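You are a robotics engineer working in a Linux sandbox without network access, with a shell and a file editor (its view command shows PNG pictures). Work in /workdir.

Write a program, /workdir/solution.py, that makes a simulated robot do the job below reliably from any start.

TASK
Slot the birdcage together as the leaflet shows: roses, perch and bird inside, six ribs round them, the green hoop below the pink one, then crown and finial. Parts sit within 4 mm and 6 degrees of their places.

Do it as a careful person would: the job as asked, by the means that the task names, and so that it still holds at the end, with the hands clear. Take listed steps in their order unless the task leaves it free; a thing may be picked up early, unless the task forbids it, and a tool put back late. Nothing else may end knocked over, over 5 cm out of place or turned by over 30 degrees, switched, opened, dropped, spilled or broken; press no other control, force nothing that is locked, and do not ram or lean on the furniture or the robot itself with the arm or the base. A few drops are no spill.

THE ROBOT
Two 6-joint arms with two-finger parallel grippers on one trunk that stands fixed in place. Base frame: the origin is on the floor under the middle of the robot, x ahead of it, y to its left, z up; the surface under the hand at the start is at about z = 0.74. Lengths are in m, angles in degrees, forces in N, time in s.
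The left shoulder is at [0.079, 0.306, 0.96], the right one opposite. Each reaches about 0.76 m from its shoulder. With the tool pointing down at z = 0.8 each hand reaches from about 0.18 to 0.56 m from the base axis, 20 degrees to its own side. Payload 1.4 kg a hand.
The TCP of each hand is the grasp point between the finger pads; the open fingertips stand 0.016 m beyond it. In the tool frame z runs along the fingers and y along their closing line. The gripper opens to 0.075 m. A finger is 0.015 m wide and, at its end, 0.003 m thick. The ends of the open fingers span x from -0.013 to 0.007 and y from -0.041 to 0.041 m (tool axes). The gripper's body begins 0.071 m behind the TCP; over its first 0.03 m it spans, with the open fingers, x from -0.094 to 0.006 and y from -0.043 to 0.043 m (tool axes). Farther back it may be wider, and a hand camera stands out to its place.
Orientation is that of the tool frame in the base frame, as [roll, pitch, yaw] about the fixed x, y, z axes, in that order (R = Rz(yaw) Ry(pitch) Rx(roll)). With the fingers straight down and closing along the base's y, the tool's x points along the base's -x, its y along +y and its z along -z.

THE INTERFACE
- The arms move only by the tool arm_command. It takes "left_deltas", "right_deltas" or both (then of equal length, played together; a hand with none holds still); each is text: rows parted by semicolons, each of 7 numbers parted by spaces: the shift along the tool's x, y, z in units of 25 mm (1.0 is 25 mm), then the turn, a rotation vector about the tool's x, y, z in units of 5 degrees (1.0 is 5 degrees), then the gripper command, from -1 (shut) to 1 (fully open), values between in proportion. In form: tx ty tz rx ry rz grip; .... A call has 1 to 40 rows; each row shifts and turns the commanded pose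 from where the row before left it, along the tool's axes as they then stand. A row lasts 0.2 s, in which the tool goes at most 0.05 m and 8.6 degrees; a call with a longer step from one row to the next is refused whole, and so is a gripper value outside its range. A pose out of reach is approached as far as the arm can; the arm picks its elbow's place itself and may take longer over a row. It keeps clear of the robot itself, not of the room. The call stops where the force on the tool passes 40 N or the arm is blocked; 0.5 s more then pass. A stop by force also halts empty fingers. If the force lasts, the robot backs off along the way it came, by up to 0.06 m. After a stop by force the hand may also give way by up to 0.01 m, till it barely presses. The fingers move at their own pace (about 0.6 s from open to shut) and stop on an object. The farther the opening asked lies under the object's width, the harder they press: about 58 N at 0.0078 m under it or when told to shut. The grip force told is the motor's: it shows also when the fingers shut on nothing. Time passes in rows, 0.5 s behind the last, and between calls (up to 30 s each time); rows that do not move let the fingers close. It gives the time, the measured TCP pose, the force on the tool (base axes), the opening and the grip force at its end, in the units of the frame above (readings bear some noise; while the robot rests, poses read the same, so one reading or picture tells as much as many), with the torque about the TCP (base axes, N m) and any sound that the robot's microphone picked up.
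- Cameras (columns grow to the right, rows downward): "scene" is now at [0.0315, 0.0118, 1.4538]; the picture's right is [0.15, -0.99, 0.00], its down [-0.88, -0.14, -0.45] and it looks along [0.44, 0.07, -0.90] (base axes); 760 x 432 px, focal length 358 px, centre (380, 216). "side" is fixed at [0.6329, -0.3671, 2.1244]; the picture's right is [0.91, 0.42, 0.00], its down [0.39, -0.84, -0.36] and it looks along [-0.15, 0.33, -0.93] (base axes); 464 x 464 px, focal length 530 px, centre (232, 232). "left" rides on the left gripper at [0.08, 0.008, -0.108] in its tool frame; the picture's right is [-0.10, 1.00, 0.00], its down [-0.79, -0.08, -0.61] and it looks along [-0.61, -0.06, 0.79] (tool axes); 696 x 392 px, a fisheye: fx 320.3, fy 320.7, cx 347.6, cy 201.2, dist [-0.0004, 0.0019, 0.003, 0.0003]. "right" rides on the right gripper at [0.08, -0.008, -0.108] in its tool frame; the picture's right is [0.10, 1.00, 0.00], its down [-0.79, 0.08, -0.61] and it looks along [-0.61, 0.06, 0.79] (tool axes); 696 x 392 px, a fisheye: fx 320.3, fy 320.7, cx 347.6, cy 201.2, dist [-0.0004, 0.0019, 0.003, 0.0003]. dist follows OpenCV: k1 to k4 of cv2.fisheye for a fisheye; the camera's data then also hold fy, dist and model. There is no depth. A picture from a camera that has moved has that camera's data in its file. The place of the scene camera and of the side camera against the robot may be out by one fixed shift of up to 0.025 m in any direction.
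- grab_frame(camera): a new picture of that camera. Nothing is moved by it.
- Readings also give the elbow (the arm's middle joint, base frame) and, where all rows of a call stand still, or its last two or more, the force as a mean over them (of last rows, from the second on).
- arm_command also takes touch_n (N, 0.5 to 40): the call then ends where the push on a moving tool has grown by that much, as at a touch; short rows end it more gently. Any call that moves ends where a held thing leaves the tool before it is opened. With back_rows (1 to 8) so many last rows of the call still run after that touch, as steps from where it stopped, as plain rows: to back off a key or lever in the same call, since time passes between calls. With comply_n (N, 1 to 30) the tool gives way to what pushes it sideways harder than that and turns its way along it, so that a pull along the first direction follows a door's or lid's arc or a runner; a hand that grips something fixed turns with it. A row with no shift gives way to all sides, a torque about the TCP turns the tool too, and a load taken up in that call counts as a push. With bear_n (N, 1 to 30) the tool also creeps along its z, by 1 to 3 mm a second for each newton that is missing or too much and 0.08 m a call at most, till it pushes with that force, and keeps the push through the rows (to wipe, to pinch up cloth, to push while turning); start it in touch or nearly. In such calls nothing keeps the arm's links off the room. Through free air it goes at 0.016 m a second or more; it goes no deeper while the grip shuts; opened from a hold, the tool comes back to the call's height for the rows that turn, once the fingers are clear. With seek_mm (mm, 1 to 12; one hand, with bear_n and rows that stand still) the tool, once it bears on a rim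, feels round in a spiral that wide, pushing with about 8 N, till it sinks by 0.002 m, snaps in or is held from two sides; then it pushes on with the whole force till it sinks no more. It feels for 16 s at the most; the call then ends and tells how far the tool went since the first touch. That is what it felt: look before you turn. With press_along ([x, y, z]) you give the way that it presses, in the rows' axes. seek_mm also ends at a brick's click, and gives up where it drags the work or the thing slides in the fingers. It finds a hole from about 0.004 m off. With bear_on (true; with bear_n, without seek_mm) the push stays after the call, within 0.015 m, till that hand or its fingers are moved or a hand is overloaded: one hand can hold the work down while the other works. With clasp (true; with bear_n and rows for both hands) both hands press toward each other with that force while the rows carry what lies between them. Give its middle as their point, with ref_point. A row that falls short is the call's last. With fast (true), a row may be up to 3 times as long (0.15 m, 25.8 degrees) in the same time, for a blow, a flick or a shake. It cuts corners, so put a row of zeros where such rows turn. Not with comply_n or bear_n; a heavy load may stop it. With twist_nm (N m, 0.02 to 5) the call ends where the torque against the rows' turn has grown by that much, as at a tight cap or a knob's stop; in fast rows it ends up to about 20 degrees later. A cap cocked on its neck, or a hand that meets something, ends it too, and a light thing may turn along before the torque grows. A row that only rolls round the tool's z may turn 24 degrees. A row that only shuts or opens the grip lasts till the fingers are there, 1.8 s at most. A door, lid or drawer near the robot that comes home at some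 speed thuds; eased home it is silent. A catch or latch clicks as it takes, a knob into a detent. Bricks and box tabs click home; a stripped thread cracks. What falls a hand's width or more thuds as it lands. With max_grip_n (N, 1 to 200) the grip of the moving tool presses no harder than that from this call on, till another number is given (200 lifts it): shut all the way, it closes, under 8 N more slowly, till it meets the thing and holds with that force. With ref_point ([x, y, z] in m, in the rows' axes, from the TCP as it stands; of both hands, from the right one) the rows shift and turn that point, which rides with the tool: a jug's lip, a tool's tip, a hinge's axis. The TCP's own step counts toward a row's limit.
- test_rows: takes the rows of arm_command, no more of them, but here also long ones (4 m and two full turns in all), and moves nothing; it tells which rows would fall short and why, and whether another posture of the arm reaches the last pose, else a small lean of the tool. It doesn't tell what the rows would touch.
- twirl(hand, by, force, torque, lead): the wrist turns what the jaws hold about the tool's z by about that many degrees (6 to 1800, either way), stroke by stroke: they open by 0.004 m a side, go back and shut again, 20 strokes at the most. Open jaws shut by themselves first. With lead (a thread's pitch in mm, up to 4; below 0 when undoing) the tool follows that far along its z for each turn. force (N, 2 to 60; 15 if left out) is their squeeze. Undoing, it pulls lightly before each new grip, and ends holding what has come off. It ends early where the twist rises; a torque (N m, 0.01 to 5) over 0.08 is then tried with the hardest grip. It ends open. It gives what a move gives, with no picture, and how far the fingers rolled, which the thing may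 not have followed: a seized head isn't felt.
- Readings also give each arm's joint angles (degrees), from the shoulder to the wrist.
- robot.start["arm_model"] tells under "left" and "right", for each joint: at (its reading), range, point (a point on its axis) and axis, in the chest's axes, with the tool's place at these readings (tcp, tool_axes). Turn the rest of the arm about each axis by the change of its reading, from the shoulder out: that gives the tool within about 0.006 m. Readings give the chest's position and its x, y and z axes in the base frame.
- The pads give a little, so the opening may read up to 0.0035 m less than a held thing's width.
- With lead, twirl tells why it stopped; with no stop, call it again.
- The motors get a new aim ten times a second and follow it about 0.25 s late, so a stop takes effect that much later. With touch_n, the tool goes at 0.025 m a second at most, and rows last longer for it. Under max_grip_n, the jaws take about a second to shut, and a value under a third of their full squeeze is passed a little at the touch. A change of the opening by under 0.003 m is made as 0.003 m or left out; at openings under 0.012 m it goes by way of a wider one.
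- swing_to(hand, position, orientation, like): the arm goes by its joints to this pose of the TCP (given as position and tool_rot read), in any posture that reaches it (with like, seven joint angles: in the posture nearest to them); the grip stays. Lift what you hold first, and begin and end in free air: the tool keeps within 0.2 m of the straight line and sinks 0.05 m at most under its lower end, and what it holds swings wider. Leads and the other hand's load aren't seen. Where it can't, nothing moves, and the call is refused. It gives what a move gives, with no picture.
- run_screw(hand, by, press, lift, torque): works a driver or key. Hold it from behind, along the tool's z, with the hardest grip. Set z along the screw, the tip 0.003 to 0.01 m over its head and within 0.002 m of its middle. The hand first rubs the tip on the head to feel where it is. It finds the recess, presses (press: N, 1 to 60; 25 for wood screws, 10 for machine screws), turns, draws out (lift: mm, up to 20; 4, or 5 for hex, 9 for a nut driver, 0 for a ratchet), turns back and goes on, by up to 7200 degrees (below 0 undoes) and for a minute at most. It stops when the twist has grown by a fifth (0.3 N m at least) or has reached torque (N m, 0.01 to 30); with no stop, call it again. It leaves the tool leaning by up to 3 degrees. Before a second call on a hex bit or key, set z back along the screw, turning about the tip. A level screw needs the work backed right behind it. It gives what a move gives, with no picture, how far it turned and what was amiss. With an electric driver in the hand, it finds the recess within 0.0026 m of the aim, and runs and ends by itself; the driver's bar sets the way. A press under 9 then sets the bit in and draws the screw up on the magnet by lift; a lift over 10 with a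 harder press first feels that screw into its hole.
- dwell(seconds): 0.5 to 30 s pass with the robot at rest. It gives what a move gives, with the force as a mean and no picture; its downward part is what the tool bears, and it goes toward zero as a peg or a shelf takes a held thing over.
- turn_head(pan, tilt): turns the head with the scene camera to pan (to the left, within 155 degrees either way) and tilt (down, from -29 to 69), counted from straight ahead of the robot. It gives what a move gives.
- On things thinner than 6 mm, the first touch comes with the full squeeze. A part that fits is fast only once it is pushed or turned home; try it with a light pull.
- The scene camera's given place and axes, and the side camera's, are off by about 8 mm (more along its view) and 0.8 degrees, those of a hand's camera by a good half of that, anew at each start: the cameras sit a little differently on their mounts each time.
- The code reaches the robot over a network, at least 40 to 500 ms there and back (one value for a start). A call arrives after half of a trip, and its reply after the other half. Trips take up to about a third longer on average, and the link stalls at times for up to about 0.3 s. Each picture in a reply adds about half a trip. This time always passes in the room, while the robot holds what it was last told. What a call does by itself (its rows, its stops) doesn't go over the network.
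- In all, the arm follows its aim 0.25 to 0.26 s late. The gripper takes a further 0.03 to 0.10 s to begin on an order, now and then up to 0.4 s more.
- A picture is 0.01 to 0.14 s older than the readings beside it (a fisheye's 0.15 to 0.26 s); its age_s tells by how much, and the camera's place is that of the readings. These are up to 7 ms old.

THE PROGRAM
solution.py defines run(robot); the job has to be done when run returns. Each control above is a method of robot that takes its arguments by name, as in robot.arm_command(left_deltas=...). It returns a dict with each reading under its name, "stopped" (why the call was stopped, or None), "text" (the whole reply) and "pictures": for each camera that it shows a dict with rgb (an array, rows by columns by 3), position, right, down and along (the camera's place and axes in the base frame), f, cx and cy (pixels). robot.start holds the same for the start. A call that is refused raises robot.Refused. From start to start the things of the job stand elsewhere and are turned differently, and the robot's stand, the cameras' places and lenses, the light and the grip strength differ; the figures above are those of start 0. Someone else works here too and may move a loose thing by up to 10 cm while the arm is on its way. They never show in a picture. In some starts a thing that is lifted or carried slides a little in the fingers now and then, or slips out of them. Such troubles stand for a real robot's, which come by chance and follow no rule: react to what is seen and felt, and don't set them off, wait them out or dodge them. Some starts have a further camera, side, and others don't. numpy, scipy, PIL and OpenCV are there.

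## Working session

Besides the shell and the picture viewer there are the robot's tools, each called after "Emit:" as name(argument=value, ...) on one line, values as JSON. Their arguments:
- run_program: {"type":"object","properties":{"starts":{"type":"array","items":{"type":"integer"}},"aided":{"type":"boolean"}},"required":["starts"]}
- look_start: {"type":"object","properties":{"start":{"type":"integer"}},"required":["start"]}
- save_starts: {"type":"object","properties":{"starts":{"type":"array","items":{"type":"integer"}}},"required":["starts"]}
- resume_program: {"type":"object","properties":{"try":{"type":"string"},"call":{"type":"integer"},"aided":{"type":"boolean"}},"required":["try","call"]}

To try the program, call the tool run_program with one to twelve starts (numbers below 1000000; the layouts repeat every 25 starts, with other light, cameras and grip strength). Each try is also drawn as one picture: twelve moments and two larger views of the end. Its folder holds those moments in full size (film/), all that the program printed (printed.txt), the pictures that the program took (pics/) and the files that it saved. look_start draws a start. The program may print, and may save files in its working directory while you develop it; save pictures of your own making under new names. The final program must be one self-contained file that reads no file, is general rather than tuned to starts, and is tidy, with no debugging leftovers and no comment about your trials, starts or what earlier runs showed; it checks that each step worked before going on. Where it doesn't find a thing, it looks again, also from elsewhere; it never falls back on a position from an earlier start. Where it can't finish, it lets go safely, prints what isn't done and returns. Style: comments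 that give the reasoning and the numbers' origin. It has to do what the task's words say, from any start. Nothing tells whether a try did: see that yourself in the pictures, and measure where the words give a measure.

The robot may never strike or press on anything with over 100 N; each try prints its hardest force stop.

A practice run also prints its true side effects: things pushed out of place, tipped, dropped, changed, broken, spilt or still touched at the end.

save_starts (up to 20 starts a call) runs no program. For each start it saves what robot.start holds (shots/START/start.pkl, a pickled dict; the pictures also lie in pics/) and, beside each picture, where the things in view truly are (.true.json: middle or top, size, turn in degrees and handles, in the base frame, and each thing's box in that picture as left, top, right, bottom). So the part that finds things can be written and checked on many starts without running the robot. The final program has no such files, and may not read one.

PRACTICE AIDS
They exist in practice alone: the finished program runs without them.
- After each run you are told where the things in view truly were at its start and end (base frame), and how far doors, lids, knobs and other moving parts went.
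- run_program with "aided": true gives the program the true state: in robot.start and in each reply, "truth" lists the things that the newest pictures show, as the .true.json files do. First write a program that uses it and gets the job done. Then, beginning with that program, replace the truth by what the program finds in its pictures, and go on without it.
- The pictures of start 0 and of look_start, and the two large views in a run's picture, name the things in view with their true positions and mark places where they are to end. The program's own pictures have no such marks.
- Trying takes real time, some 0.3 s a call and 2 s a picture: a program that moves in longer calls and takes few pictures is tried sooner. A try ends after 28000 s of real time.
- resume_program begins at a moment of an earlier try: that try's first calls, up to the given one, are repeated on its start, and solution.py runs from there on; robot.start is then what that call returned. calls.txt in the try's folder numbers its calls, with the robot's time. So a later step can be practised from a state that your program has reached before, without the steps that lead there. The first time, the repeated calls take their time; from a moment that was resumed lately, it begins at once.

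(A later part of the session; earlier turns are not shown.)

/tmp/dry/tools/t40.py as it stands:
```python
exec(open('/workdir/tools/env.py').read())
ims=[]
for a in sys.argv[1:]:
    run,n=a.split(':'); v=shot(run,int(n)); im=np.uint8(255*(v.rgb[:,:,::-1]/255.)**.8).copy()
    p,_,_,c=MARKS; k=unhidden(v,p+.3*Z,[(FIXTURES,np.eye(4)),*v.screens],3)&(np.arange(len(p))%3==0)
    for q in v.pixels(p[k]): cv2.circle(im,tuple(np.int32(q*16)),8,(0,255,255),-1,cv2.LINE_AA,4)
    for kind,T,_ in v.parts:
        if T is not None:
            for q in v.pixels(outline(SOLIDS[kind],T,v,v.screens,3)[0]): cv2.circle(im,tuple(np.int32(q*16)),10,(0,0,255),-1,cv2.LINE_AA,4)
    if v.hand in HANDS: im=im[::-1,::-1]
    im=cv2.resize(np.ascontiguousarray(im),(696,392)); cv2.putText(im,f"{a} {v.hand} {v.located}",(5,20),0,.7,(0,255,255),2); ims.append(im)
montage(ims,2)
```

```bash
cd /workdir && export OMP_NUM_THREADS=1 OPENBLAS_NUM_THREADS=1 && cat tools/t40.py && cat tools/env.py && python tools/t40.py 18s62:196 18s62:197 18s62:216 18s62:219
```

```text
exec(open('/workdir/tools/env.py').read())
ims=[]
for a in sys.argv[1:]:
    raw=a.endswith('r'); run,n=a.rstrip('r').split(':'); v=shot(run,int(n)); im=np.uint8(255*(v.rgb[:,:,::-1]/255.)**.8).copy()
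    h=v.d['hold']
    for i,(kind,T,_) in enumerate([] if raw else v.parts):
        if h and h[1]==i: T=v.d['screens'][HANDS.index(h[0])][1]@h[2]
        if T is not None:
            for q in v.pixels(outline(SOLIDS[kind],T,v,v.screens,4)[0]): cv2.circle(im,tuple(np.int32(q*16)),8,(0,0,255),-1,cv2.LINE_AA,4)
    if v.hand in HANDS: im=im[::-1,::-1]
    im=cv2.resize(np.ascontiguousarray(im),(696,392)); cv2.putText(im,f"{a} {v.hand} {v.located}",(5,20),0,.7,(0,255,255),2); ims.append(im)
montage(ims,2)
import sys,glob,pickle,time,json,os
for _f in sorted(glob.glob('/workdir/src/*.py')): exec(compile(open(_f).read(),_f,'exec'))
np.set_printoptions(precision=2,suppress=True,linewidth=200)
_o=dict(globals()); exec(open('/workdir/tools/old_board.py').read(),_o); old_locate=_o['locate_camera']
def rundir(run):
    a=str(run).split('s'); return sorted(glob.glob(f'/workdir/runs/{int(a[0]):03d}_start'+(a[1] if len(a)>1 else '*')))[0]
def load(run,n): return pickle.load(open(f'{rundir(run)}/shot{int(n):03d}.pkl','rb'))
def start(s): return pickle.load(open(f'/workdir/shots/{s}/start.pkl','rb'))
def truth(s):
    out={}
    for f in sorted(glob.glob(f'/workdir/shots/{s%25}/pics/*.true.json')):
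        for t in json.load(open(f))['things']: out[(t['name'],tuple(t['centre']))]=t
    return list(out.values())
def true_board(s):
    t=[t for t in truth(s) if t['name']=='green hoop'][0]; c=np.array(t['centre'])*1000
    return pose(p=[c[0]-10,c[1]+187,746])
def read_pose(rd,h): return pose(Rotation.from_euler('xyz',rd[h+'_tool_rot'],degrees=True).as_matrix(),np.array(rd[h+'_position'])*1000)
_s=open('/workdir/tools/meas.py').read(); exec(_s[_s.index('def ortho'):_s.index('def loc6')])
def loc(run,n):
    d=load(run,n); v=View(d['pic']); B=true_board(int(rundir(run).split('start')[1])); g=inverse(B)@v.told
    r=old_locate(v,g,(12,3)); v.T=r[0] if r else g; v.ok=r is not None; v.read=d['read']; v.tool=inverse(B)@read_pose(d['read'],d['cam']) if d['cam'] in('left','right') else None; v.guess=g; v.hand=d['cam']
    v.opening=d['read'][d['cam']+'_grip_width']*1000 if d['cam'] in HANDS else 0; balance(v)
    return v
def balance(v):
    w=white_of(v); v.balanced=v.rgb/(w if w is not None else np.float32([180,180,180])); return v
def overlay(v,items,centre,half=34,S=300,screens=(),gamma=.75,dots=True):
    c=v.pixels(centre); h=half*v.f[0]/np.linalg.norm(centre-v.T[:3,3]); k=2*h/S; sg=-1 if v.dist is not None else 1
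    im=cv2.warpAffine(v.rgb[:,:,::-1].copy(),np.array([[sg*k,0,c[0]-sg*h],[0,sg*k,c[1]-sg*h]]),(S,S),flags=cv2.INTER_CUBIC|cv2.WARP_INVERSE_MAP)
    im=np.uint8(255*np.clip(im/255,0,1)**gamma).copy()
    for j,(solid,T) in enumerate(items):
        for p in (v.pixels(outline(solid,T,v,[*v.screens,*screens],2.5)[0])-c)*sg/k+S/2: cv2.circle(im,tuple(np.int32(p*16)),12,((0,0,255),(0,255,255),(255,255,0))[j%3],-1,cv2.LINE_AA,4)
    return im
def shot(run,n):
    d=load(run,n); v=View(d['pic']); v.T=d['T']; v.tool=d['tool']; v.located=d['located']; v.balanced=v.rgb/d['white']; v.opening=d['opening']; v.hand=d['cam']; v.d=d; v.n=n
    v.screens=[(gripper_solid(round(v.opening)),v.tool)] if v.tool is not None else []
    if 'screens' in d: v.screens=[(gripper_solid(o),T) for o,T in d['screens']]+[(BEAM,inverse(d['board']))]; v.arms=d['arms']; v.parts=d['parts']
    return v
def calls(run):
    f=open(rundir(run)+'/calls.pkl','rb'); out=[]
    while True:
        try: out.append(pickle.load(f))
        except EOFError: return out

def known(v,*but): return [(WOODWORK,np.eye(4)),(FLOOR,v.d.get("floor",np.eye(4)))]+[(SOLIDS[k],T) for i,(k,T,_) in enumerate(v.parts) if T is not None and i not in but]
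def ps(T): return 'None' if T is None else '%s tilt %.1f yaw %.1f'%(T[:3,3].round(1),angle_between(T[:3,2],Z),np.degrees(np.arctan2(T[1,0],T[0,0])))
def th(T): z=T[:3,2]; return '%d/%d/r%d'%(round(angle_between(z,-Z)),round(np.degrees(np.arctan2(z[1],z[0]))),round(T[2,0]*10))
def gs(s): return '%s w%s @%s %s open %s c%.1f'%(s.hand[0],s.grasp and s.grasp.width,s.grasp and carry(s.grasp.G,Z*7).round().astype(int).tolist(),th(s.tool) if s.tool is not None else '',s.opening,s.cost)
def montage(ims,cols=4,name='a'):
    ims=list(ims)
    while len(ims)%cols: ims.append(0*ims[0])
    cv2.imwrite('/workdir/v/%s.png'%name,np.vstack([np.hstack(ims[i:i+cols]) for i in range(0,len(ims),cols)]))
```

View /workdir/v/a.png

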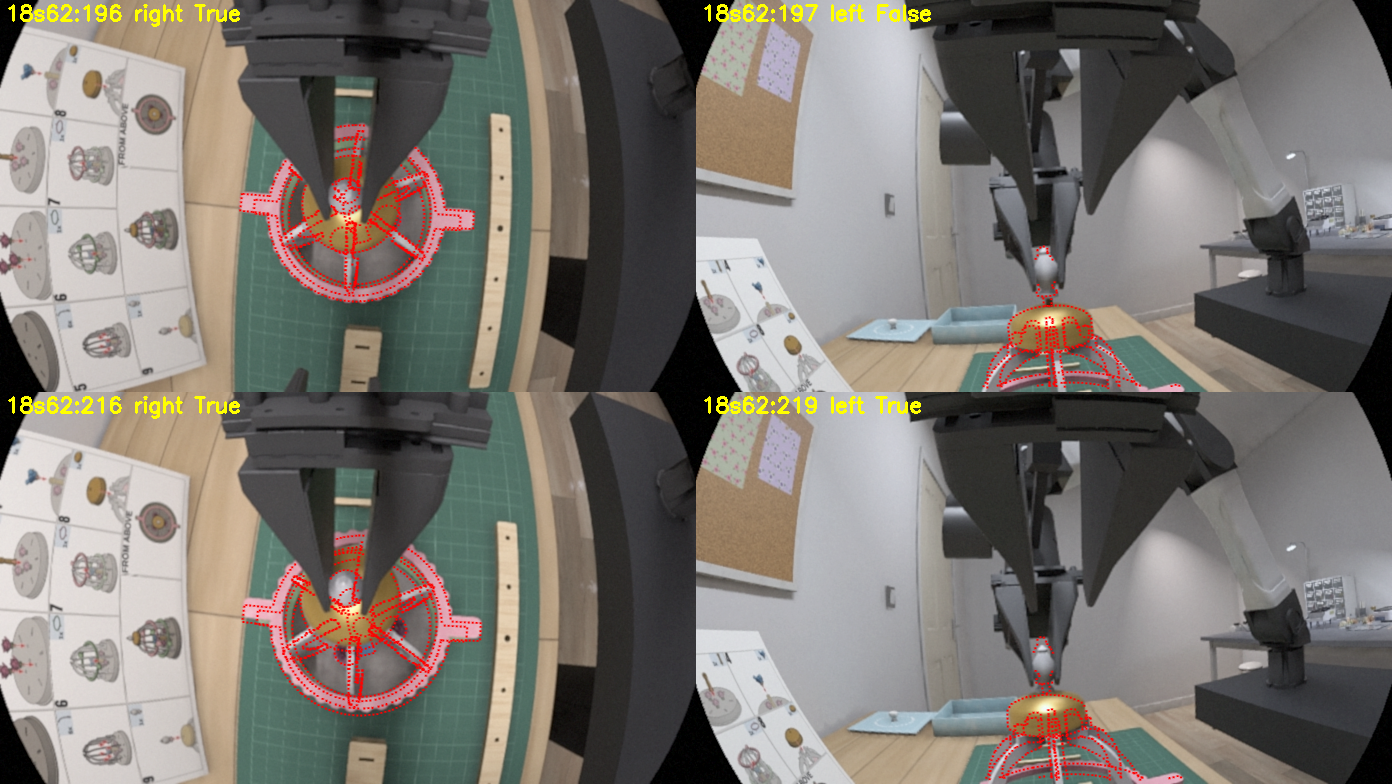

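```bash
cd /workdir && cat src/f_fit.py src/h_rig.py
```

```text
# ----------------------------------------------------------------------------------------------
# Fitting a shape's outline to the edges in one or more pictures
# ----------------------------------------------------------------------------------------------

def likeness(rgb, colour):
    """From 0 to 1: how well white-balanced colours go with an entry (or array of entries) of COLOURS."""
    log, entry = np.log(np.maximum(rgb, 0) + 0.04), COLOUR_TABLE[colour]
    light = np.log(np.maximum(rgb.mean(-1), 0) + 0.04)
    off = (((log[..., 0] - log[..., 1] - entry[..., 0]) / entry[..., 2]) ** 2
           + ((log[..., 2] - log[..., 1] - entry[..., 1]) / entry[..., 3]) ** 2
           + ((light - np.clip(light, entry[..., 4], entry[..., 5])) / 0.2) ** 2)
    return np.exp(-0.5 * np.maximum(off - 1, 0))


def behind_balls(eye, rays, distance, balls):
    offsets = np.reshape(balls[0], (-1, 3)) - eye
    along = rays @ offsets.T
    return ((np.sum(offsets ** 2, 1) - along ** 2 < np.square(balls[1])) & (along > balls[1])
            & (along < np.reshape(distance, (-1, 1)))).any(1)


def in_sight(eye, points, screens, balls, slack=1.0):
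    rays, distance = unit(points - eye), np.linalg.norm(points - eye, axis=1)
    free = ~behind_balls(eye, rays, distance, balls)
    for solid, T in screens:
        free[free] = solid.cast(T, eye, rays[free])[0] > distance[free] - slack
    return free


def unhidden(view, points, screens, slack=1.0):
    """Which points the camera sees past the arms and the given (solid, pose) pairs."""
    free = view.shows(view.pixels(points))
    free[free] = in_sight(view.T[:3, 3], points[free], screens, view.arms, slack)
    return free


def outline(solid, T, view, screens=(), pitch=2.0):
    """Visible outline points about pitch pixels apart: place, outward direction, colour inside, roughness."""
    eye = view.T[:3, 3]
    local_eye = (eye - T[:3, 3]) @ T[:3, :3]
    points, outward, colours = [], [], []
    for corners, middle, colour in zip(solid.corners, solid.middles, solid.colours):
        sight, offsets = unit(middle - local_eye), corners - local_eye
        right = unit(np.array([sight[1] - 0.3 * sight[2], 0.5 * sight[2] - sight[0], 0.3 * sight[0] - 0.5 * sight[1]]))
        flat = offsets @ np.array([right, np.cross(sight, right)]).T / np.maximum(offsets @ sight, 1)[:, None] * view.f[0]
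        loop = cv2.convexHull(flat.astype(np.float32), returnPoints=False)[:, 0]
        loop = np.r_[loop, loop[0]]
        way = np.r_[0, np.cumsum(np.linalg.norm(np.diff(flat[loop], axis=0), axis=1) + 1e-9)]
        stops = np.arange(min(pitch, way[-1]) / 2, way[-1], pitch)
        k = np.searchsorted(way, stops) - 1
        edges = corners[loop[k + 1]] - corners[loop[k]]
        found = corners[loop[k]] + edges * ((stops - way[k]) / (way[k + 1] - way[k]))[:, None]
        points.append(found)
        outward.append(np.cross(edges, found - local_eye))
        colours.append(np.full(len(found), colour))
    local, colours = np.vstack(points), np.concatenate(colours)
    points, outward = carry(T, local), unit(np.vstack(outward)) @ T[:3, :3].T
    distance = np.linalg.norm(points - eye, axis=1)
    pixel = (distance / view.f[0])[:, None] * outward
    keep = solid.cast(T, eye, unit(points + 1.0 * pixel - eye))[1] != colours
    reach, inside = solid.cast(T, eye, unit(points[keep] - 1.0 * pixel[keep] - eye))
    keep[keep] = (inside == colours[keep]) & (reach > distance[keep] - 0.6 * solid.radius - 3)
    for side in (-2, 2):
        keep[keep] = unhidden(view, points[keep] + side * pixel[keep], screens)
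    return points[keep], outward[keep], colours[keep], solid.rough(local[keep])


GRID_LINE = -1      # in place of a colour: a thin light line on the mat rather than an edge


def edge_strength(line, colours):
    """Along rows of colours half a pixel apart: a signal that peaks at edges, and each place's worth as one."""
    inside, outside = (line[:, :-8] + line[:, 1:-7]) / 2, (line[:, 8:] + line[:, 7:-1]) / 2
    change, tint = line[:, 6:-2] + line[:, 5:-3] - line[:, 3:-5] - line[:, 2:-6], unit(inside + outside + 0.05)
    size = np.sqrt(np.sum(change ** 2, -1) + 3 * np.sum(np.cross(change, tint) ** 2, -1))
    # Thin lines and shadows leave the tint alike on both sides, so tint counts more than brightness.
    jump = outside - inside
    contrast = np.sqrt(np.sum(jump ** 2, -1) + 12 * np.sum(np.cross(jump, tint) ** 2, -1))
    contrast /= np.linalg.norm(inside + outside, axis=-1) / 2 + 0.15
    weight = (contrast ** 2 / (contrast ** 2 + 0.2 ** 2) * (0.15 + 0.85 * likeness(inside, colours[:, None]))
              * (1 - 0.5 * likeness(outside, colours[:, None])))
    return size, weight


def line_strength(line):
    light = np.log(line.sum(-1) + 0.1)
    ridge = (light[:, 3:-5] + light[:, 4:-4] + light[:, 5:-3]) / 3 - (light[:, :-8] + light[:, 8:]) / 2
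    sides = np.minimum(*(likeness(side, COLOUR_NAMES.index("mat")) for side in (line[:, :-8], line[:, 8:])))
    return ridge, sides * np.maximum(ridge, 0) ** 2 / (ridge ** 2 + 0.035 ** 2)


def edge_candidates(view, pixels, normals, colours, reach):
    """The four likeliest edges on each search line: offsets (px) and weights from 0 to 1."""
    step = 0.5
    offsets = np.arange(-reach - 3, reach + 3.01, step)
    spots, along = pixels[:, None] + offsets[:, None] * normals[:, None], normals[:, None, ::-1] * [1, -1]
    if colours[0] == GRID_LINE:
        size, weight = line_strength(sum(sample(view.balanced, spots + k * along) for k in (-2.4, -0.8, 0.8, 2.4)) / 4)
    else:
        size, weight = edge_strength(sum(sample(view.balanced, spots + k * along) for k in (-0.5, 0.5)) / 2, colours)
    before, here, after = size[:, :-2], size[:, 1:-1], size[:, 2:]
    weight = weight[:, 1:-1] * ((here > before) & (here >= after))
    places = offsets[5:-5] + step * np.clip((before - after) / np.minimum(2 * (before + after - 2 * here), -1e-9), -1, 1)
    best = np.argsort(-weight, 1)[:, :4]
    return np.take_along_axis(places, best, 1), np.take_along_axis(weight, best, 1)


Fit = collections.namedtuple("Fit", "T covariance support count weakest")


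def fit_edges(outlines, guess, covariance, rounds=4, tries=1500):
    """The pose near guess whose outlines lie best on edges. outlines(T) gives (view, outline) pairs.

    covariance is the guess's, for a step about its origin. support is the share of all points that found their edge,
    weakest the least such share of any one outline that has points enough to tell."""
    dice, prior = np.random.default_rng(1), np.linalg.inv(covariance)
    T, spread = guess, covariance
    for round_ in range(rounds):
        J, places, weights, blur = [], [], [], []
        for view, (points, outward, colours, rough) in outlines(T):
            if len(points):
                pixels = view.pixels(points)
                normals = view.pixels(points + 0.1 * outward) - pixels
                scale = np.linalg.norm(normals, axis=1) * 10
                J.append(np.c_[outward, np.radians(np.cross(points - T[:3, 3], outward))] * scale[:, None])
                reach = int(np.clip(2.5 * np.sqrt(np.sum(J[-1] @ spread * J[-1], 1).max()) + 3, 4, 40))
                found = edge_candidates(view, pixels, unit(normals), colours, reach)
                places.append(found[0]), weights.append(found[1]), blur.append(rough * scale)
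        if sum(map(len, J)) < 12:
            return Fit(guess, covariance, 0.0, 0, 0.0)
        ends = np.cumsum([len(rows) for rows in J])[:-1]
        J, places, weights, blur = np.vstack(J), np.vstack(places), np.vstack(weights), np.concatenate(blur)
        home, x = step_between(T, guess), np.zeros(6)
        # Neighbouring points err together: about ten of them count as one measurement.
        worth = 0.1
        if round_ < rounds - 2:
            some = slice(None, None, len(J) // 150 + 1)
            cloud = spread
            for width in (2.5, 1.8, 1.3):
                steps = np.vstack([x, x + dice.standard_normal((tries, 6)) @ np.linalg.cholesky(cloud).T])
                miss = ((steps @ J[some].T)[..., None] - places[some]).astype(np.float32)
                score = (weights[some] * np.exp(-0.5 * miss ** 2 / (width ** 2 + blur[some, None] ** 2))).max(2).mean(1)
                score = 3 * worth * len(J) * score - 0.5 * np.sum((steps - home) @ prior * (steps - home), 1)
                top = steps[np.argsort(-score)[:25]]
                x, cloud = top[0], (top - top[0]).T @ (top - top[0]) / len(top) + 0.003 * spread
        for width in (1.5, 1.5, 1.0, 1.0, 0.8, 0.8):
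            variance = (width ** 2 + blur ** 2)[:, None]
            miss = places - (J @ x)[:, None]
            match = weights * np.exp(-0.5 * miss ** 2 / variance)
            share = worth * match / (match.sum(1, keepdims=True) + 0.12) / (0.4 ** 2 + blur[:, None] ** 2)
            H = (J.T * share.sum(1)) @ J + prior
            x = x + np.linalg.solve(H, J.T @ (share * miss).sum(1) + prior @ (home - x))
        T, spread = nudged(T, x), 0.12 * spread + 4 * np.linalg.inv(H)
    support = np.minimum(1.6 * (weights * np.exp(-0.5 * miss ** 2 / (1.2 ** 2 + blur[:, None] ** 2))).max(1), 1)
    weakest = min([support.mean()] + [some.mean() for some in np.split(support, ends) if len(some) >= 25])
    return Fit(T, np.linalg.inv(H), support.mean(), len(J), weakest)


def fit_solid(solid, guess, covariance, views, screens=(), **options):
    """Each view brings its own fingers as screens; further screens are whatever else may stand in the way."""
    pitch = 2.0 if solid.radius < 50 else 3.5
    return fit_edges(lambda T: [(v, outline(solid, T, v, [*v.screens, *screens], pitch)) for v in views],
                     guess, covariance, **options)


def line_marks(a, b, colour):
    """Points 1 mm apart on a sharp edge or a grid line, as rows of place, tangent, outward direction and colour."""
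    a, b = np.array(a, float), np.array(b, float)
    count = int(np.linalg.norm(b - a))
    return np.c_[a + (np.arange(count)[:, None] + 0.5) / count * (b - a),
                 np.tile(np.r_[unit(b - a), np.cross(unit(b - a), Z), colour], (count, 1))]


def box_marks(sides, z, colour, angle=0):
    corners = carry(pose(turn(Z * angle)), [(sides[i], sides[j], z) for i, j in ((0, 2), (1, 2), (1, 3), (0, 3), (0, 2))])
    return np.vstack([line_marks(a, b, COLOUR_NAMES.index(colour)) for a, b in zip(corners, corners[1:])])


def circle_marks(centre, radius, colour):
    out = heading(np.arange(0, 360, 57.3 / radius))
    return np.c_[centre + radius * out, np.cross(Z, out), out, np.full(len(out), COLOUR_NAMES.index(colour))]


EDGE_MARKS = np.vstack([box_marks(MAT, 0, "mat"), box_marks(RACK, RACK_TOP, "wood"), box_marks(STRIP, STRIP_TOP, "wood")])
GRID_MARKS = np.vstack([line_marks((x, GRID[2], 0), (x, GRID[3], 0), GRID_LINE) for x in range(GRID[0], GRID[1] + 1, CELL)]
                       + [line_marks((GRID[0], y, 0), (GRID[1], y, 0), GRID_LINE) for y in range(GRID[2], GRID[3] + 1, CELL)])
FLOOR_MARKS = np.vstack([circle_marks(Z * FLOOR_TOP, FLOOR_RADIUS, "white"), circle_marks(Z * FLOOR_TOP, 3.55, "hole")]
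                        + [circle_marks(heading(angle) * ROSE_RADIUS + Z * FLOOR_TOP, 2.6, "hole") for angle in ROSE_ANGLES]
                        + [box_marks((SLOT_RADIUS - 8.1, SLOT_RADIUS + 8.1, -2, 2), FLOOR_TOP, "hole", angle)
                           for angle in SLOT_ANGLES])
LOCATED = 0.58          # a true fit of the board has a support of 0.65 to 0.95, one that is a cell off about 0.5


def marks_outline(marks, T, view, screens):
    """Those of the marks, carried by T, that a picture shows, in the form of an outline."""
    points, colours = carry(T, marks[:, :3]), marks[:, 9].astype(int)
    tangents, outward = marks[:, 3:6] @ T[:3, :3].T, marks[:, 6:9] @ T[:3, :3].T
    eye, pixels = view.T[:3, 3], view.pixels(points)
    across = unit(np.cross(tangents, points - eye))
    squeeze, scale = np.sum(across * outward, 1), view.f[0] / np.linalg.norm(points - eye, axis=1)
    # Thinned out evenly in the picture; the floor's holes count most, as they are what the parts go into.
    sorts = [colours == GRID_LINE, colours == COLOUR_NAMES.index("hole")]
    pitch, width, rough = (np.select(sorts, values, rest) for values, rest in (([9, 1.5], 5), ([2.9, 1.8], 10), ([0, 0.1], 0.6)))
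    way = np.cumsum(np.minimum(np.linalg.norm(view.pixels(points + tangents) - pixels, axis=1) / pitch, 1))
    keep = (np.diff(np.floor(way), prepend=0) > 0) & view.shows(pixels, 6) & (np.abs(squeeze) * scale * width > 1)
    keep[keep] = unhidden(view, points[keep] + 0.3 * Z, [*view.screens, *screens], 3)
    return points[keep], (across * np.sign(squeeze)[:, None])[keep], colours[keep], rough[keep]


def fit_move(outlines, guess, covariance, rounds, tries=1500):
    """The move that brings (view, outline) pairs, all as one, onto edges. covariance is for steps about the origin."""
    return fit_edges(lambda T: [(view, (carry(T, points), outward @ T[:3, :3].T, *rest))
                                for view, (points, outward, *rest) in outlines], guess, covariance, rounds, tries)


def locate_camera(view, covariance, screens, floor=None):
    """Fits the board, with the cage's floor if its pose is given, into a picture taken from about view.T.

    Returns a Fit of the camera's pose."""
    lines, *edges = [(view, marks_outline(marks, T, view, screens))
                     for marks, T in ((GRID_MARKS, np.eye(4)), (EDGE_MARKS, np.eye(4)), (FLOOR_MARKS, floor)) if T is not None]
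    # The edges say which cell of the grid it is; the grid then gives the fine fit.
    eye, T = view.T[:3, 3], np.eye(4)
    covariance = spread_at(covariance, -eye)
    if np.trace(covariance[:3, :3]) > 3 * 3.0 ** 2:
        coarse = fit_move(edges, T, covariance, 4)
        T, covariance = coarse.T, np.linalg.inv(np.linalg.inv(12 * coarse.covariance) + np.linalg.inv(covariance))
    fit = fit_move([*edges, lines], T, covariance, 3, 600)
    return fit._replace(T=inverse(fit.T) @ view.T, covariance=spread_at(fit.covariance, eye))


# Where the hand cameras are meant to sit, as the start's data give it. Each is really some mm off.
MOUNT = {"left": pose(turn([-28.47, -31.37, 91.74]), [79.9, 7.7, -107.6]),
         "right": pose(turn([-30.55, -27.71, 81.08]), [79.9, -7.7, -107.6])}


def find_mount(hand, views):
    """The camera's true place on the gripper, from the outline of the open fingers in its own pictures."""
    def finger_edges(view, T):
        z, low = np.arange(15, -48, -1.0), np.arange(15, -20, -0.7)
        thick, back = np.interp(-z, -FINGER[:, 0], FINGER[:, 2]), np.interp(low, [-20, -10, 0, 8, 16],
                                                                            [-31.8, -25.6, -19.2, -12.6, -5.4])
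        points, outward = [], []
        for side in (-1, 1):
            for curve, out in ((np.c_[0 * z + FINGER_FRONT, side * (view.opening / 2 + thick), z], side * Y),
                               (np.c_[back, 0 * low + side * view.opening / 2, low], -side * Y)):
                curve = carry(T, curve)
                across = unit(np.cross(np.gradient(curve, axis=0), curve - view.T[:3, 3]))
                points.append(curve), outward.append(across * np.sign(across @ out)[:, None])
        points = np.vstack(points)
        return points, np.vstack(outward), np.full(len(points), COLOUR_NAMES.index("dark")), np.zeros(len(points))

    views = [copy.copy(view) for view in views]
    for view in views:
        view.T = MOUNT[hand]
    fit = fit_edges(lambda T: [(v, finger_edges(v, T)) for v in views], np.eye(4),
                    spread_at(spread_of(4.5, 0.3), -MOUNT[hand][:3, 3]), 5)
    return inverse(fit.T) @ MOUNT[hand], fit.support
# ----------------------------------------------------------------------------------------------
# The robot, seen from the board: true poses go in and come out, rows and readings stay in here.
# ----------------------------------------------------------------------------------------------

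class Trouble(Exception):
    """A step did not work out; the caller looks again and tries anew."""


class Rig:
    def __init__(self, robot):
        self.robot, self.reply = robot, robot.start
        first = {name: View(robot.start["pictures"][name]) for name in ("scene", *HANDS)}
        self.white = dict.fromkeys(first, np.float32([180, 180, 180]))
        self.mount, self.finger_views = dict(MOUNT), {hand: [] for hand in HANDS}
        self.board, places = find_board(first.values()), []         # in the base frame
        self.floor = np.eye(4)                                      # the cage's floor, in the board's frame
        for name, view in first.items():
            self._balance(name, view)
            view.T = inverse(self.board) @ view.told
            fit = locate_camera(view, spread_of(20, 2.5), self.fixtures(), self.floor)
            if fit.support > 0.62:
                places.append(step_between(self.board, view.told @ inverse(fit.T)) * [1, 1, 0, 0, 0, 1])
        self.board = nudged(self.board, np.median(places or [np.zeros(6)], 0))
        self.anchor = self.board                                    # the board's pose that the arms' errors count from
        self.blocked = False                                        # whether a move has fallen short lately
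        self.error = {hand: ArmError(hand, self.reading(hand)) for hand in HANDS}
        self.aim = {hand: self.reading(hand) for hand in HANDS}     # where the rows are thought to have sent the tool
        self.asked = dict.fromkeys(HANDS, WIDEST)                   # the opening that the rows ask for
        self.first_views = [self._from_hand(hand, first[hand], self.fixtures()) for hand in HANDS]
        self.first_views.append(self._from_head(first["scene"], self.fixtures()))

    def fixtures(self):
        return [(WOODWORK, np.eye(4)), (FLOOR, self.floor)]

    def reading(self, hand):
        R = Rotation.from_euler("xyz", self.reply[hand + "_tool_rot"], degrees=True).as_matrix()
        return pose(R, np.array(self.reply[hand + "_position"]) * 1000)

    def opening(self, hand):
        return self.reply[hand + "_grip_width"] * 1000

    def force(self, hand):
        return np.linalg.norm(self.reply[hand + "_wrist_force"])

    def tool(self, hand):
        return inverse(self.anchor) @ self.error[hand].true_pose(self.reading(hand))[0]

    def balls(self, hand):
        centres, radii = arm_balls(hand, self.board, self.tool(hand)[None], self.opening(hand))
        return centres[0], radii

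    def look(self, camera, things):
        """A new picture, located against the board. things are what may hide the board's marks."""
        view = View(self.robot.grab_frame(camera=camera)["pictures"][camera])
        return self._from_hand(camera, view, things) if camera in HANDS else self._from_head(view, things)

    def _balance(self, camera, view):
        white = white_of(view)
        self.white[camera] = self.white[camera] if white is None else white
        view.balanced = view.rgb / self.white[camera]

    def _mark_arms(self, view, hands):
        view.screens = [(gripper_solid(round(self.opening(hand))), self.tool(hand)) for hand in HANDS]
        view.screens.append((BEAM, inverse(self.board)))
        centres, radii = map(np.concatenate, zip(*map(self.balls, hands)))
        view.arms = centres[radii > 20], radii[radii > 20] + 5

    def _from_head(self, view, things):
        self._balance("scene", view)
        self._mark_arms(view, HANDS)
        view.T = inverse(self.board) @ view.told
        fit = locate_camera(view, spread_of(20, 2.5), things, self.floor)
        view.T, view.located = fit.T, fit.support > LOCATED
        return view

    def _expect(self, hand, view):
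        self._mark_arms(view, [OTHER[hand]])
        view.tool = self.tool(hand)
        view.T = view.tool @ self.mount[hand]

    def doubt(self, hand, point):
        """The covariance of the tool's pose, for steps about a point."""
        covariance = spread_turned(self.error[hand].true_pose(self.reading(hand))[1], self.board[:3, :3].T)
        return spread_at(covariance, point - self.tool(hand)[:3, 3])

    def _from_hand(self, hand, view, things):
        """Finds where a hand's picture was taken from, and learns the arm's error from that."""
        self._balance(hand, view)
        view.opening = self.opening(hand)
        if len(self.finger_views[hand]) < 4 and self.asked[hand] > 30:
            self.finger_views[hand].append(view)
            self.mount[hand] = find_mount(hand, self.finger_views[hand])[0]
        self._expect(hand, view)
        # The second try is for a cage that has been nudged, the third for the whole board.
        for leeway, floor in ((spread_of(2, 0.3), self.floor), (spread_of(2, 0.3), None), (spread_of(12, 1.5), self.floor)):
            fit = locate_camera(view, 2 * self.doubt(hand, view.T[:3, 3]) + leeway, things, floor)
            view.located = fit.support > LOCATED and fit.count > 80
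            if view.located:
                found = fit.T @ inverse(self.mount[hand])
                noise = spread_at(0.3 * fit.covariance, (found - fit.T)[:3, 3]) + spread_of(0.1, 0.03)
                # What the arm's own error can't account for is put down to the board, which lies loose on the table.
                surprise, doubt = step_between(found, view.tool), self.doubt(hand, view.tool[:3, 3]) + noise
                if np.linalg.norm(surprise[:2]) > 3 + 3 * np.sqrt(np.trace(doubt[:2, :2])):
                    self.anchor = self.anchor @ nudged(np.eye(4), surprise * [1, 1, 0, 0, 0, 1], found[:3, 3])
                self.correct(hand, view, found, noise)
                break
        return view

    def correct(self, hand, view, found, noise):
        """Takes in where the tool was found to be, and sets the picture that it has just taken right by that."""
        self.error[hand].learn(self.reading(hand), self.anchor @ found, spread_turned(noise, self.board[:3, :3]))
        # The robot's limits go by its readings, so plans need the board where the readings of both arms put it.
        self.board = shifted(self.anchor, -np.mean([error.mean_shift() for error in self.error.values()], 0))
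        self._expect(hand, view)

    def send(self, hand, aims, pace=40.0, opening=None, pressing=False, **options):
        """Plays rows through these poses, which are readings, at pace mm a row (one for all, or one each); then sets
        the jaws to opening. Returns why the robot stopped or fell short, or None."""
        def size(A, B, mm):
            change = step_between(A, B)
            return max(np.linalg.norm(change[:3]) / mm, np.linalg.norm(change[3:]) / min(8.0, mm / 3))

        stops = [self.aim[hand]]
        for aim, after, mm in zip(aims, [*aims[1:], None], np.broadcast_to(pace, len(aims))):
            if after is None or size(stops[-1], after, mm) > 1:
                change, count = step_between(stops[-1], aim), int(size(stops[-1], aim, mm)) + 1
                stops += [nudged(stops[-1], change * k / count) for k in range(1, count + 1)]
        rows = [(B, inverse(A) @ B, self.asked[hand]) for A, B in zip(stops, stops[1:])]
        if opening is not None and (opening != self.asked[hand] or not rows):
            rows.append((stops[-1], np.eye(4), opening))
        for first in range(0, len(rows), 40):
            part = rows[first:first + 40]
            text = "; ".join("%.4f " * 6 % (*S[:3, 3] / 25, *turn_of(S[:3, :3]) / 5) + "%.3f" % (2 * jaws / WIDEST - 1)
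                             for _, S, jaws in part)
            self.reply = self.robot.arm_command(**{hand + "_deltas": text}, **options)
            # A row that is out of reach ends the call, but isn't told as a stop.
            short = next((why for key, why in self.reply.items() if "out of reach" in key), None)
            stopped, read, error = self.reply["stopped"] or short, self.reading(hand), self.error[hand]
            self.blocked |= bool(short)
            if stopped:
                self.aim[hand] = read
                error.moved_to(read)
                return stopped
            for aim, _, _ in part[:-1]:
                if abs(joints_for(hand, aim)[0][0] - error.last_joints[0]) > 0.5:
                    error.moved_to(aim)
            error.moved_to(read)
            self.aim[hand], _, self.asked[hand] = part[-1]
            if not pressing:
                # A free tool comes to rest a millimetre off its aim, now here, now there; a larger miss means
                # that the aim wasn't where it was thought to be.
                miss = step_between(self.aim[hand], read)
                self.aim[hand] = nudged(self.aim[hand], miss * (1.0 if np.abs(miss).max() > 3 else 0.6))
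        return None

    def follow(self, hand, way, **options):
        return self.send(hand, [self.error[hand].reading_for(self.anchor @ T) for T in way], **options)

    def move(self, hand, goal, pace=12.0, **options):
        return self.follow(hand, straight(self.tool(hand), goal), pace=pace, **options)

    def shift(self, hand, *offsets, pace=12.0, **options):
        """Straight moves to these offsets from the present aim, so that nothing else is asked of the joints."""
        return self.send(hand, [shifted(self.aim[hand], self.board[:3, :3] @ by) for by in offsets], pace=pace, **options)

    def withdraw(self, hand, by):
        """A move from where the tool is rather than from its aim, so that it leaves off pressing and drags nothing."""
        return self.send(hand, [shifted(self.reading(hand), self.board[:3, :3] @ by)], pace=5)

    def settle(self, hand, goal, within, point=np.zeros(3), tries=3):
        """Sends the tool to goal again till a point that rides with it is within so many mm, height counting half."""
        for _ in range(tries):
            if np.linalg.norm((carry(goal, point) - carry(self.tool(hand), point)) * [1, 1, 0.5]) < within:
                return
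            if self.move(hand, goal):
                raise Trouble("the %s hand was stopped" % hand)

    def set_jaws(self, hand, opening, force=200):
        self.asked[hand] = opening
        self.send(hand, [], opening=opening, pressing=True, max_grip_n=force)
```

```bash
cd /workdir && for d in runs/01[5678]_start*; do echo "== $d"; awk '/FILL 14/{f=1} f' $d/log.txt | awk '/FILL/{c++} c==1' | grep -E "insert|=watch|push |PRINT|=verify|set_down|NOT LOC" | cut -c7-110 | sed 's/  */ /g; s/#[0-9]* shot [0-9]* //' | uniq -c | awk '{$1=($1>1?$1"x":""); printf "%s |", $0} END{print ""}' | cut -c1-420; done; cat src/k_plan.py | sed -n 130,211p
```

```text
== runs/015_start36

== runs/015_start39
 insert l w16 @[0, 0, 10] 48/-75/r-7 open 34 c4.0 | =watch True 36/45/r-6 [ 24. -83. 289.] | =verify finial off [1.3 1.2] | PRINT The birdcage is together. |
== runs/015_start42
 insert l w16 @[0, 0, 13] 49/-75/r-8 open 34 c2.1 | =watch True 36/74/r-6 [-28. -94. 330.] | PRINT Trying again, as the finial doesn't go into its place | insert l w16 @[-1, 3, 13] 48/-62/r-7 open 34 c2.0 | =watch True 36/75/r-6 [-28. -94. 330.] | PRINT Trying again, as the finial doesn't go into its place | insert l w16 @[-1, 3, 13] 48/-48/r-7 open 34 c2.0 | =watch True 36/75/r-6 [-27. -94. 330.] | PRINT Trying agai
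== runs/015_start48

== runs/016_start25

== runs/016_start28

== runs/016_start30

== runs/016_start44
 insert l w16 @[0, 0, 12] 49/-45/r-8 open 34 c2.5 | =watch True 60/45/r-9 [-64. -54. 271.] | =verify finial off [1.6 0.7] | =watch True 24/-60/r-4 [-42. 56. 228.] | =watch True 48/45/r-7 [-87. -75. 190.] | PRINT The birdcage is together. |
== runs/017_start27
 insert l w16 @[1, 1, 12] 50/-75/r-8 open 34 c2.4 | =watch True 36/75/r-6 [-30. -89. 330.] | push 11.07 | =verify finial off [1.9 0.5] | =watch True 1/-68/r0 [-56. 72. 183.] | =watch True 12/45/r-2 [ 43. -85. 224.] | PRINT The birdcage is together. |
== runs/017_start31

== runs/017_start33
 insert l w16 @[0, 0, 12] 49/-74/r-8 open 34 c2.2 | =watch True 36/45/r-6 [ 22. -82. 292.] | push 10.35 | =verify finial off [0.7 0.8] | =watch True 24/-60/r-4 [-41. 56. 229.] | =watch True 12/17/r-2 [ -4. -97. 225.] | PRINT The birdcage is together. |
== runs/017_start41
 PRINT Trying again, as the finial is no longer where it was | =watch True 0/-148/r0 [-91. 13. 182.] | =watch True 24/60/r-4 [ 53. -94. 214.] | insert r w16 @[-4, 0, 16] 80/60/r-10 open 34 c2.5 | =watch True 48/-15/r-7 [ 3. 57. 263.] |2x r NOT LOCATED | push 11.16 |3x r NOT LOCATED | =verify finial off [3.6 1.3] | =watch True 24/-45/r-4 [-52. 44. 230.] | =watch True 36/60/r-6 [ 45. -72. 175.] | PRINT The birdcage is 
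== runs/017_start46

== runs/017_start47
 insert r w16 @[0, -1, 12] 31/29/r-5 open 34 c2.6 | =watch True 60/-75/r-9 [-103. 43. 269.] | push 10.41 | =verify finial off [1. 0.4] | =watch True 48/-61/r-7 [-65. 96. 190.] | =watch True 12/30/r-2 [-38. -13. 241.] | PRINT The birdcage is together. |
== runs/017_start49
 insert r w16 @[0, 1, 14] 50/30/r-8 open 34 c1.8 | =watch True 60/-60/r-9 [-49. 69. 272.] | push 9.28 | =verify finial off [0.9 0.7] | =watch True 48/-60/r-7 [-64. 99. 191.] | =watch True 24/30/r-4 [-64. -27. 230.] | PRINT The birdcage is together. |
== runs/017_start53
 insert l w16 @[0, 4, 16] 50/-46/r-8 open 34 c1.7 | =watch True 48/60/r-7 [-62. -98. 307.] | push 9.02 | =verify finial off [0.6 0.4] | =watch True 36/-45/r-6 [-72. 61. 212.] | =watch True 36/75/r-6 [-30. -88. 212.] | PRINT The birdcage is together. |
== runs/018_start51

== runs/018_start57
 insert l w16 @[0, 0, 12] 49/-75/r-8 open 34 c2.3 | =watch True 36/45/r-6 [ 25. -80. 293.] | push 9.79 | =verify finial off [0.7 0.6] | =watch True 36/-75/r-6 [-97. 16. 175.] | =watch True 13/30/r-2 [ 22. -94. 223.] | PRINT The birdcage is together. |
== runs/018_start59
 insert r w16 @[-3, 0, 16] 27/89/r5 open 34 c4.3 | =watch True 60/-90/r-9 [ -8. 82. 270.] |2x l NOT LOCATED | push 11.77 |9x l NOT LOCATED | push 10.32 |6x l NOT LOCATED | push 10.47 |2x l NOT LOCATED | push 11.62 | l NOT LOCATED | PRINT Trying again, as the finial has turned too far in the fingers | set_down r w16 @[-2, 1, 9] 28/-30/r5 open 34 c2.0 | =watch True 24/-89/r-4 [ -6. 70. 230.] | =watch True 12/44/r-2 [ 4
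== runs/018_start60
 set_down r w16 @[-5, -1, 14] 1/168/r0 open 34 c2.1 | insert l w16 @[-4, -1, 14] 90/-75/r-10 open 34 c2.7 | =watch True 60/0/r-9 [-23. -52. 260.] | l NOT LOCATED | r NOT LOCATED | l NOT LOCATED | r NOT LOCATED | push 11.18 | l NOT LOCATED | r NOT LOCATED | l NOT LOCATED | r NOT LOCATED | l NOT LOCATED | r NOT LOCATED | l NOT LOCATED | r NOT LOCATED | PRINT Trying again, as the finial is not to be seen in its place | 
== runs/018_start62
 insert r w16 @[-2, 1, 16] 30/90/r5 open 34 c3.4 | =watch True 60/-90/r-9 [ -5. 78. 272.] |2x l NOT LOCATED | push 11.28 |3x l NOT LOCATED | push 10.84 |7x l NOT LOCATED | push 8.91 |3x l NOT LOCATED | push 11.18 |2x l NOT LOCATED | PRINT Trying again, as the finial doesn't come to stand over its place | insert r w16 @[-1, 0, 11] 25/-38/r4 open 34 c5.6 | =watch True 60/-45/r-9 [-187. 181. 302.] | push 12.81 | push 10
== runs/018_start63
 insert l w16 @[1, 2, 17] 49/-45/r-8 open 34 c1.6 | =watch True 60/45/r-9 [-65. -51. 271.] | push 10.42 | =verify finial off [0.9 1.9] | =watch True 36/-60/r-6 [-53. 80. 213.] | =watch True 36/61/r-6 [-54. -75. 211.] | PRINT The birdcage is together. |
== runs/018_start65
 insert r w16 @[1, 1, 15] 49/45/r-8 open 34 c1.6 | PRINT Trying again, as the right hand was stopped on its way: stopped in row 11 (right hand): the held t | =watch True 36/-75/r-6 [-36. 88. 209.] | =watch True 24/75/r-4 [-31. -66. 225.] | insert r w16 @[-5, 0, 17] 52/90/r8 open 34 c3.5 | =watch True 48/-75/r-7 [-29. 64. 286.] | push 10.09 | =verify finial off [1.6 0.5] | =watch True 36/-76/r-6 [-36. 87. 211.] | =wat
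== runs/018_start79
 insert r w16 @[1, 1, 13] 49/30/r-8 open 34 c2.0 | =watch True 60/-90/r-9 [ -8. 84. 270.] |2x l NOT LOCATED | push 11.02 |3x l NOT LOCATED | =verify finial off [4.6 1.4] | =watch True 48/-90/r-7 [ -5. 119. 190.] | =watch True 24/60/r-4 [-86. 27. 180.] | PRINT The birdcage is together. |

def find_relay(room, kind, holds, placings, rests, margin=1.0):
    """The best way to set a part down, from one of the holds and in one of the rests, to be taken straight to its place."""
    solid, found = SOLIDS[kind], []
    holds, placing_grasps = best_of_each(holds), list({id(s.grasp): s.grasp for s in placings}.values())[:16]
    for number, spot in enumerate(free_spots(room, kind)):
        for rest in rests:
            for yaw in range(0, 1 if kind in ROUND and abs(rest[2, 2]) > 0.99 else 360, 30):
                R = turn(Z * yaw) @ rest
                T = pose(R, spot - (R @ solid.middle) * [1, 1, 0] - Z * (solid.all_corners @ R[2]).min())
                onward = direct_pick(either_hand(room, kind, T, PICK_LIFT, placing_grasps), placings)
                for hand in {hand for hand, _ in holds} if onward else ():
                    grasps = [hold.grasp for hold in holds.values() if hold.hand == hand][:8]
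                    for stance in stances(room, hand, kind, T, PICK_LIFT, grasps, margin)[:20]:
                        hold = holds[hand, id(stance.grasp)]
                        found.append(Relay(hold.cost + stance.cost + onward[0] + 0.2 * number, hold, stance))
        if found:
            break
    return min(found, key=lambda r: r.cost, default=None)


def find_put_down(room, hand, kind, P, opening):
    """The stance that brings a held part lowest onto a free spot of the mat, however it then tips over, or None."""
    solid, found = SOLIDS[kind], []
    turns = np.array([tool_turn(*angles) for angles in itertools.product(range(-180, 180, 20), range(0, 81, 10), range(-90, 91, 30))])
    corners, middle = place_all(np.array([pose(R) for R in turns]), carry(P, solid.all_corners)), turns @ carry(P, solid.middle)
    lowest = corners[..., 2].min(1)
    for number, spot in enumerate(free_spots(room, kind)):
        tools = np.tile(np.eye(4), (len(turns), 1, 1))
        tools[:, :3, :3], tools[:, :3, 3] = turns, spot - np.c_[middle[:, :2], lowest]
        those = np.nonzero(np.minimum(*(joints_for(hand, room.board @ T)[1] for T in (tools, backed(tools)))) > 7)[0]
        those = those[room.roughly_clear(tools[those], 3)]
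        costs = (middle[:, 2] - lowest) / 10 + turns[:, 2, 2] + 0.3 * number
        those = those[np.argsort(costs[those])[:60]]
        those = those[np.minimum(room.clearance(hand, tools[those], opening, (solid, P)),
                                 room.clearance(hand, backed(tools[those]), opening)) > 2]
        found += [Stance(costs[k], hand, None, tools[k], opening, -turns[k, :, 2]) for k in those[:1]]
    return min(found, key=lambda s: s.cost, default=None)


def at_rest(kind, T, eye):
    """A fitted pose of a loose part, set right by what is known of how things lie. eye is where it was seen from."""
    solid, axis = SOLIDS[kind], T[:3, 2]
    if kind in ROUND:
        # Its spin is free, and is chosen so that its y is level. A tilt that is close to a rest is that rest.
        tilt, level = angle_between(axis, Z), np.ptp(support_under(carry(T, solid.skin(5.0)))) == 0
        rest = min((rest[1] for rest in RESTS[kind]), key=lambda rest: abs(rest - tilt))
        tilt = rest if abs(rest - tilt) < 5 and (level or rest % 180 == 0) else tilt
        R = turn(Z * np.degrees(np.arctan2(axis[1], axis[0])) * (tilt % 180 != 0)) @ turn(Y * tilt)
        T = pose(R, carry(T, solid.middle) - R @ solid.middle)
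    if kind in PEG_DEPTH and axis[2] > 0.97 and T[2, 3] - support_under(T[:3, 3]) < 4:
        return T                                                                # its peg is in a hole
    # A picture tells the distance least well, so the part slides along the line of sight till it just touches.
    points = carry(T, np.vstack([solid.skin(), solid.all_corners]))
    sunk, afloat = ((points[:, 2] - support_under(points, grow)).min() for grow in (-2.5, 2.5))
    sight = unit(eye - T[:3, 3])
    return shifted(T, -(sunk if -8 < sunk < 0 else afloat if 0 < afloat < 3 else 0) * sight / max(sight[2], 0.5))


def vantages(room, hand, now, points, screens, balls, across, shunned):
    """Tool poses from which a hand's camera sees these points past screens and balls, best first.

    With across, a direction from which another camera looks, the best ones look at right angles to that.
    shunned are tool poses to keep away from."""
    turns = np.array([tool_turn(*angles) for angles in itertools.product(range(-180, 180, 15), range(0, 61, 12))])
    poses, costs, middle = [], [], points.mean(0)
    for distance, aside in itertools.product((170, 220, 270, 330, 400), (0, -0.4, 0.4)):
        sight = turns @ unit(SIGHT + Y * aside)
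        T = np.tile(np.eye(4), (len(turns), 1, 1))
        T[:, :3, :3], T[:, :3, 3] = turns, middle - distance * sight - turns @ MOUNT[hand][:3, 3]
        cost = distance / 100 + abs(aside) + np.abs(angle_between(sight, -Z) - (30 if across is None else 55)) / 30
        poses.append(T), costs.append(cost + (0 if across is None else 3 * (sight @ unit(across)) ** 2))
    poses, costs = np.concatenate(poses), np.concatenate(costs)
    joints, reach = joints_for(hand, room.board @ poses)
    costs += np.abs(joints - joints_for(hand, room.board @ now)[0]).max(1) / 100 + near_any(poses, shunned, 60, 20)
    those = np.nonzero(reach > 8)[0]
    those = those[room.roughly_clear(poses[those], 22)]
    those = those[np.argsort(costs[those])[:150]]
    those = those[room.clearance(hand, poses[those], 50) > 20][:40]
    for k in those:
        costs[k] += 4 * (1 - in_sight(carry(poses[k], MOUNT[hand][:3, 3]), points, screens, balls).mean())
    return poses[those[np.argsort(costs[those])]]
```

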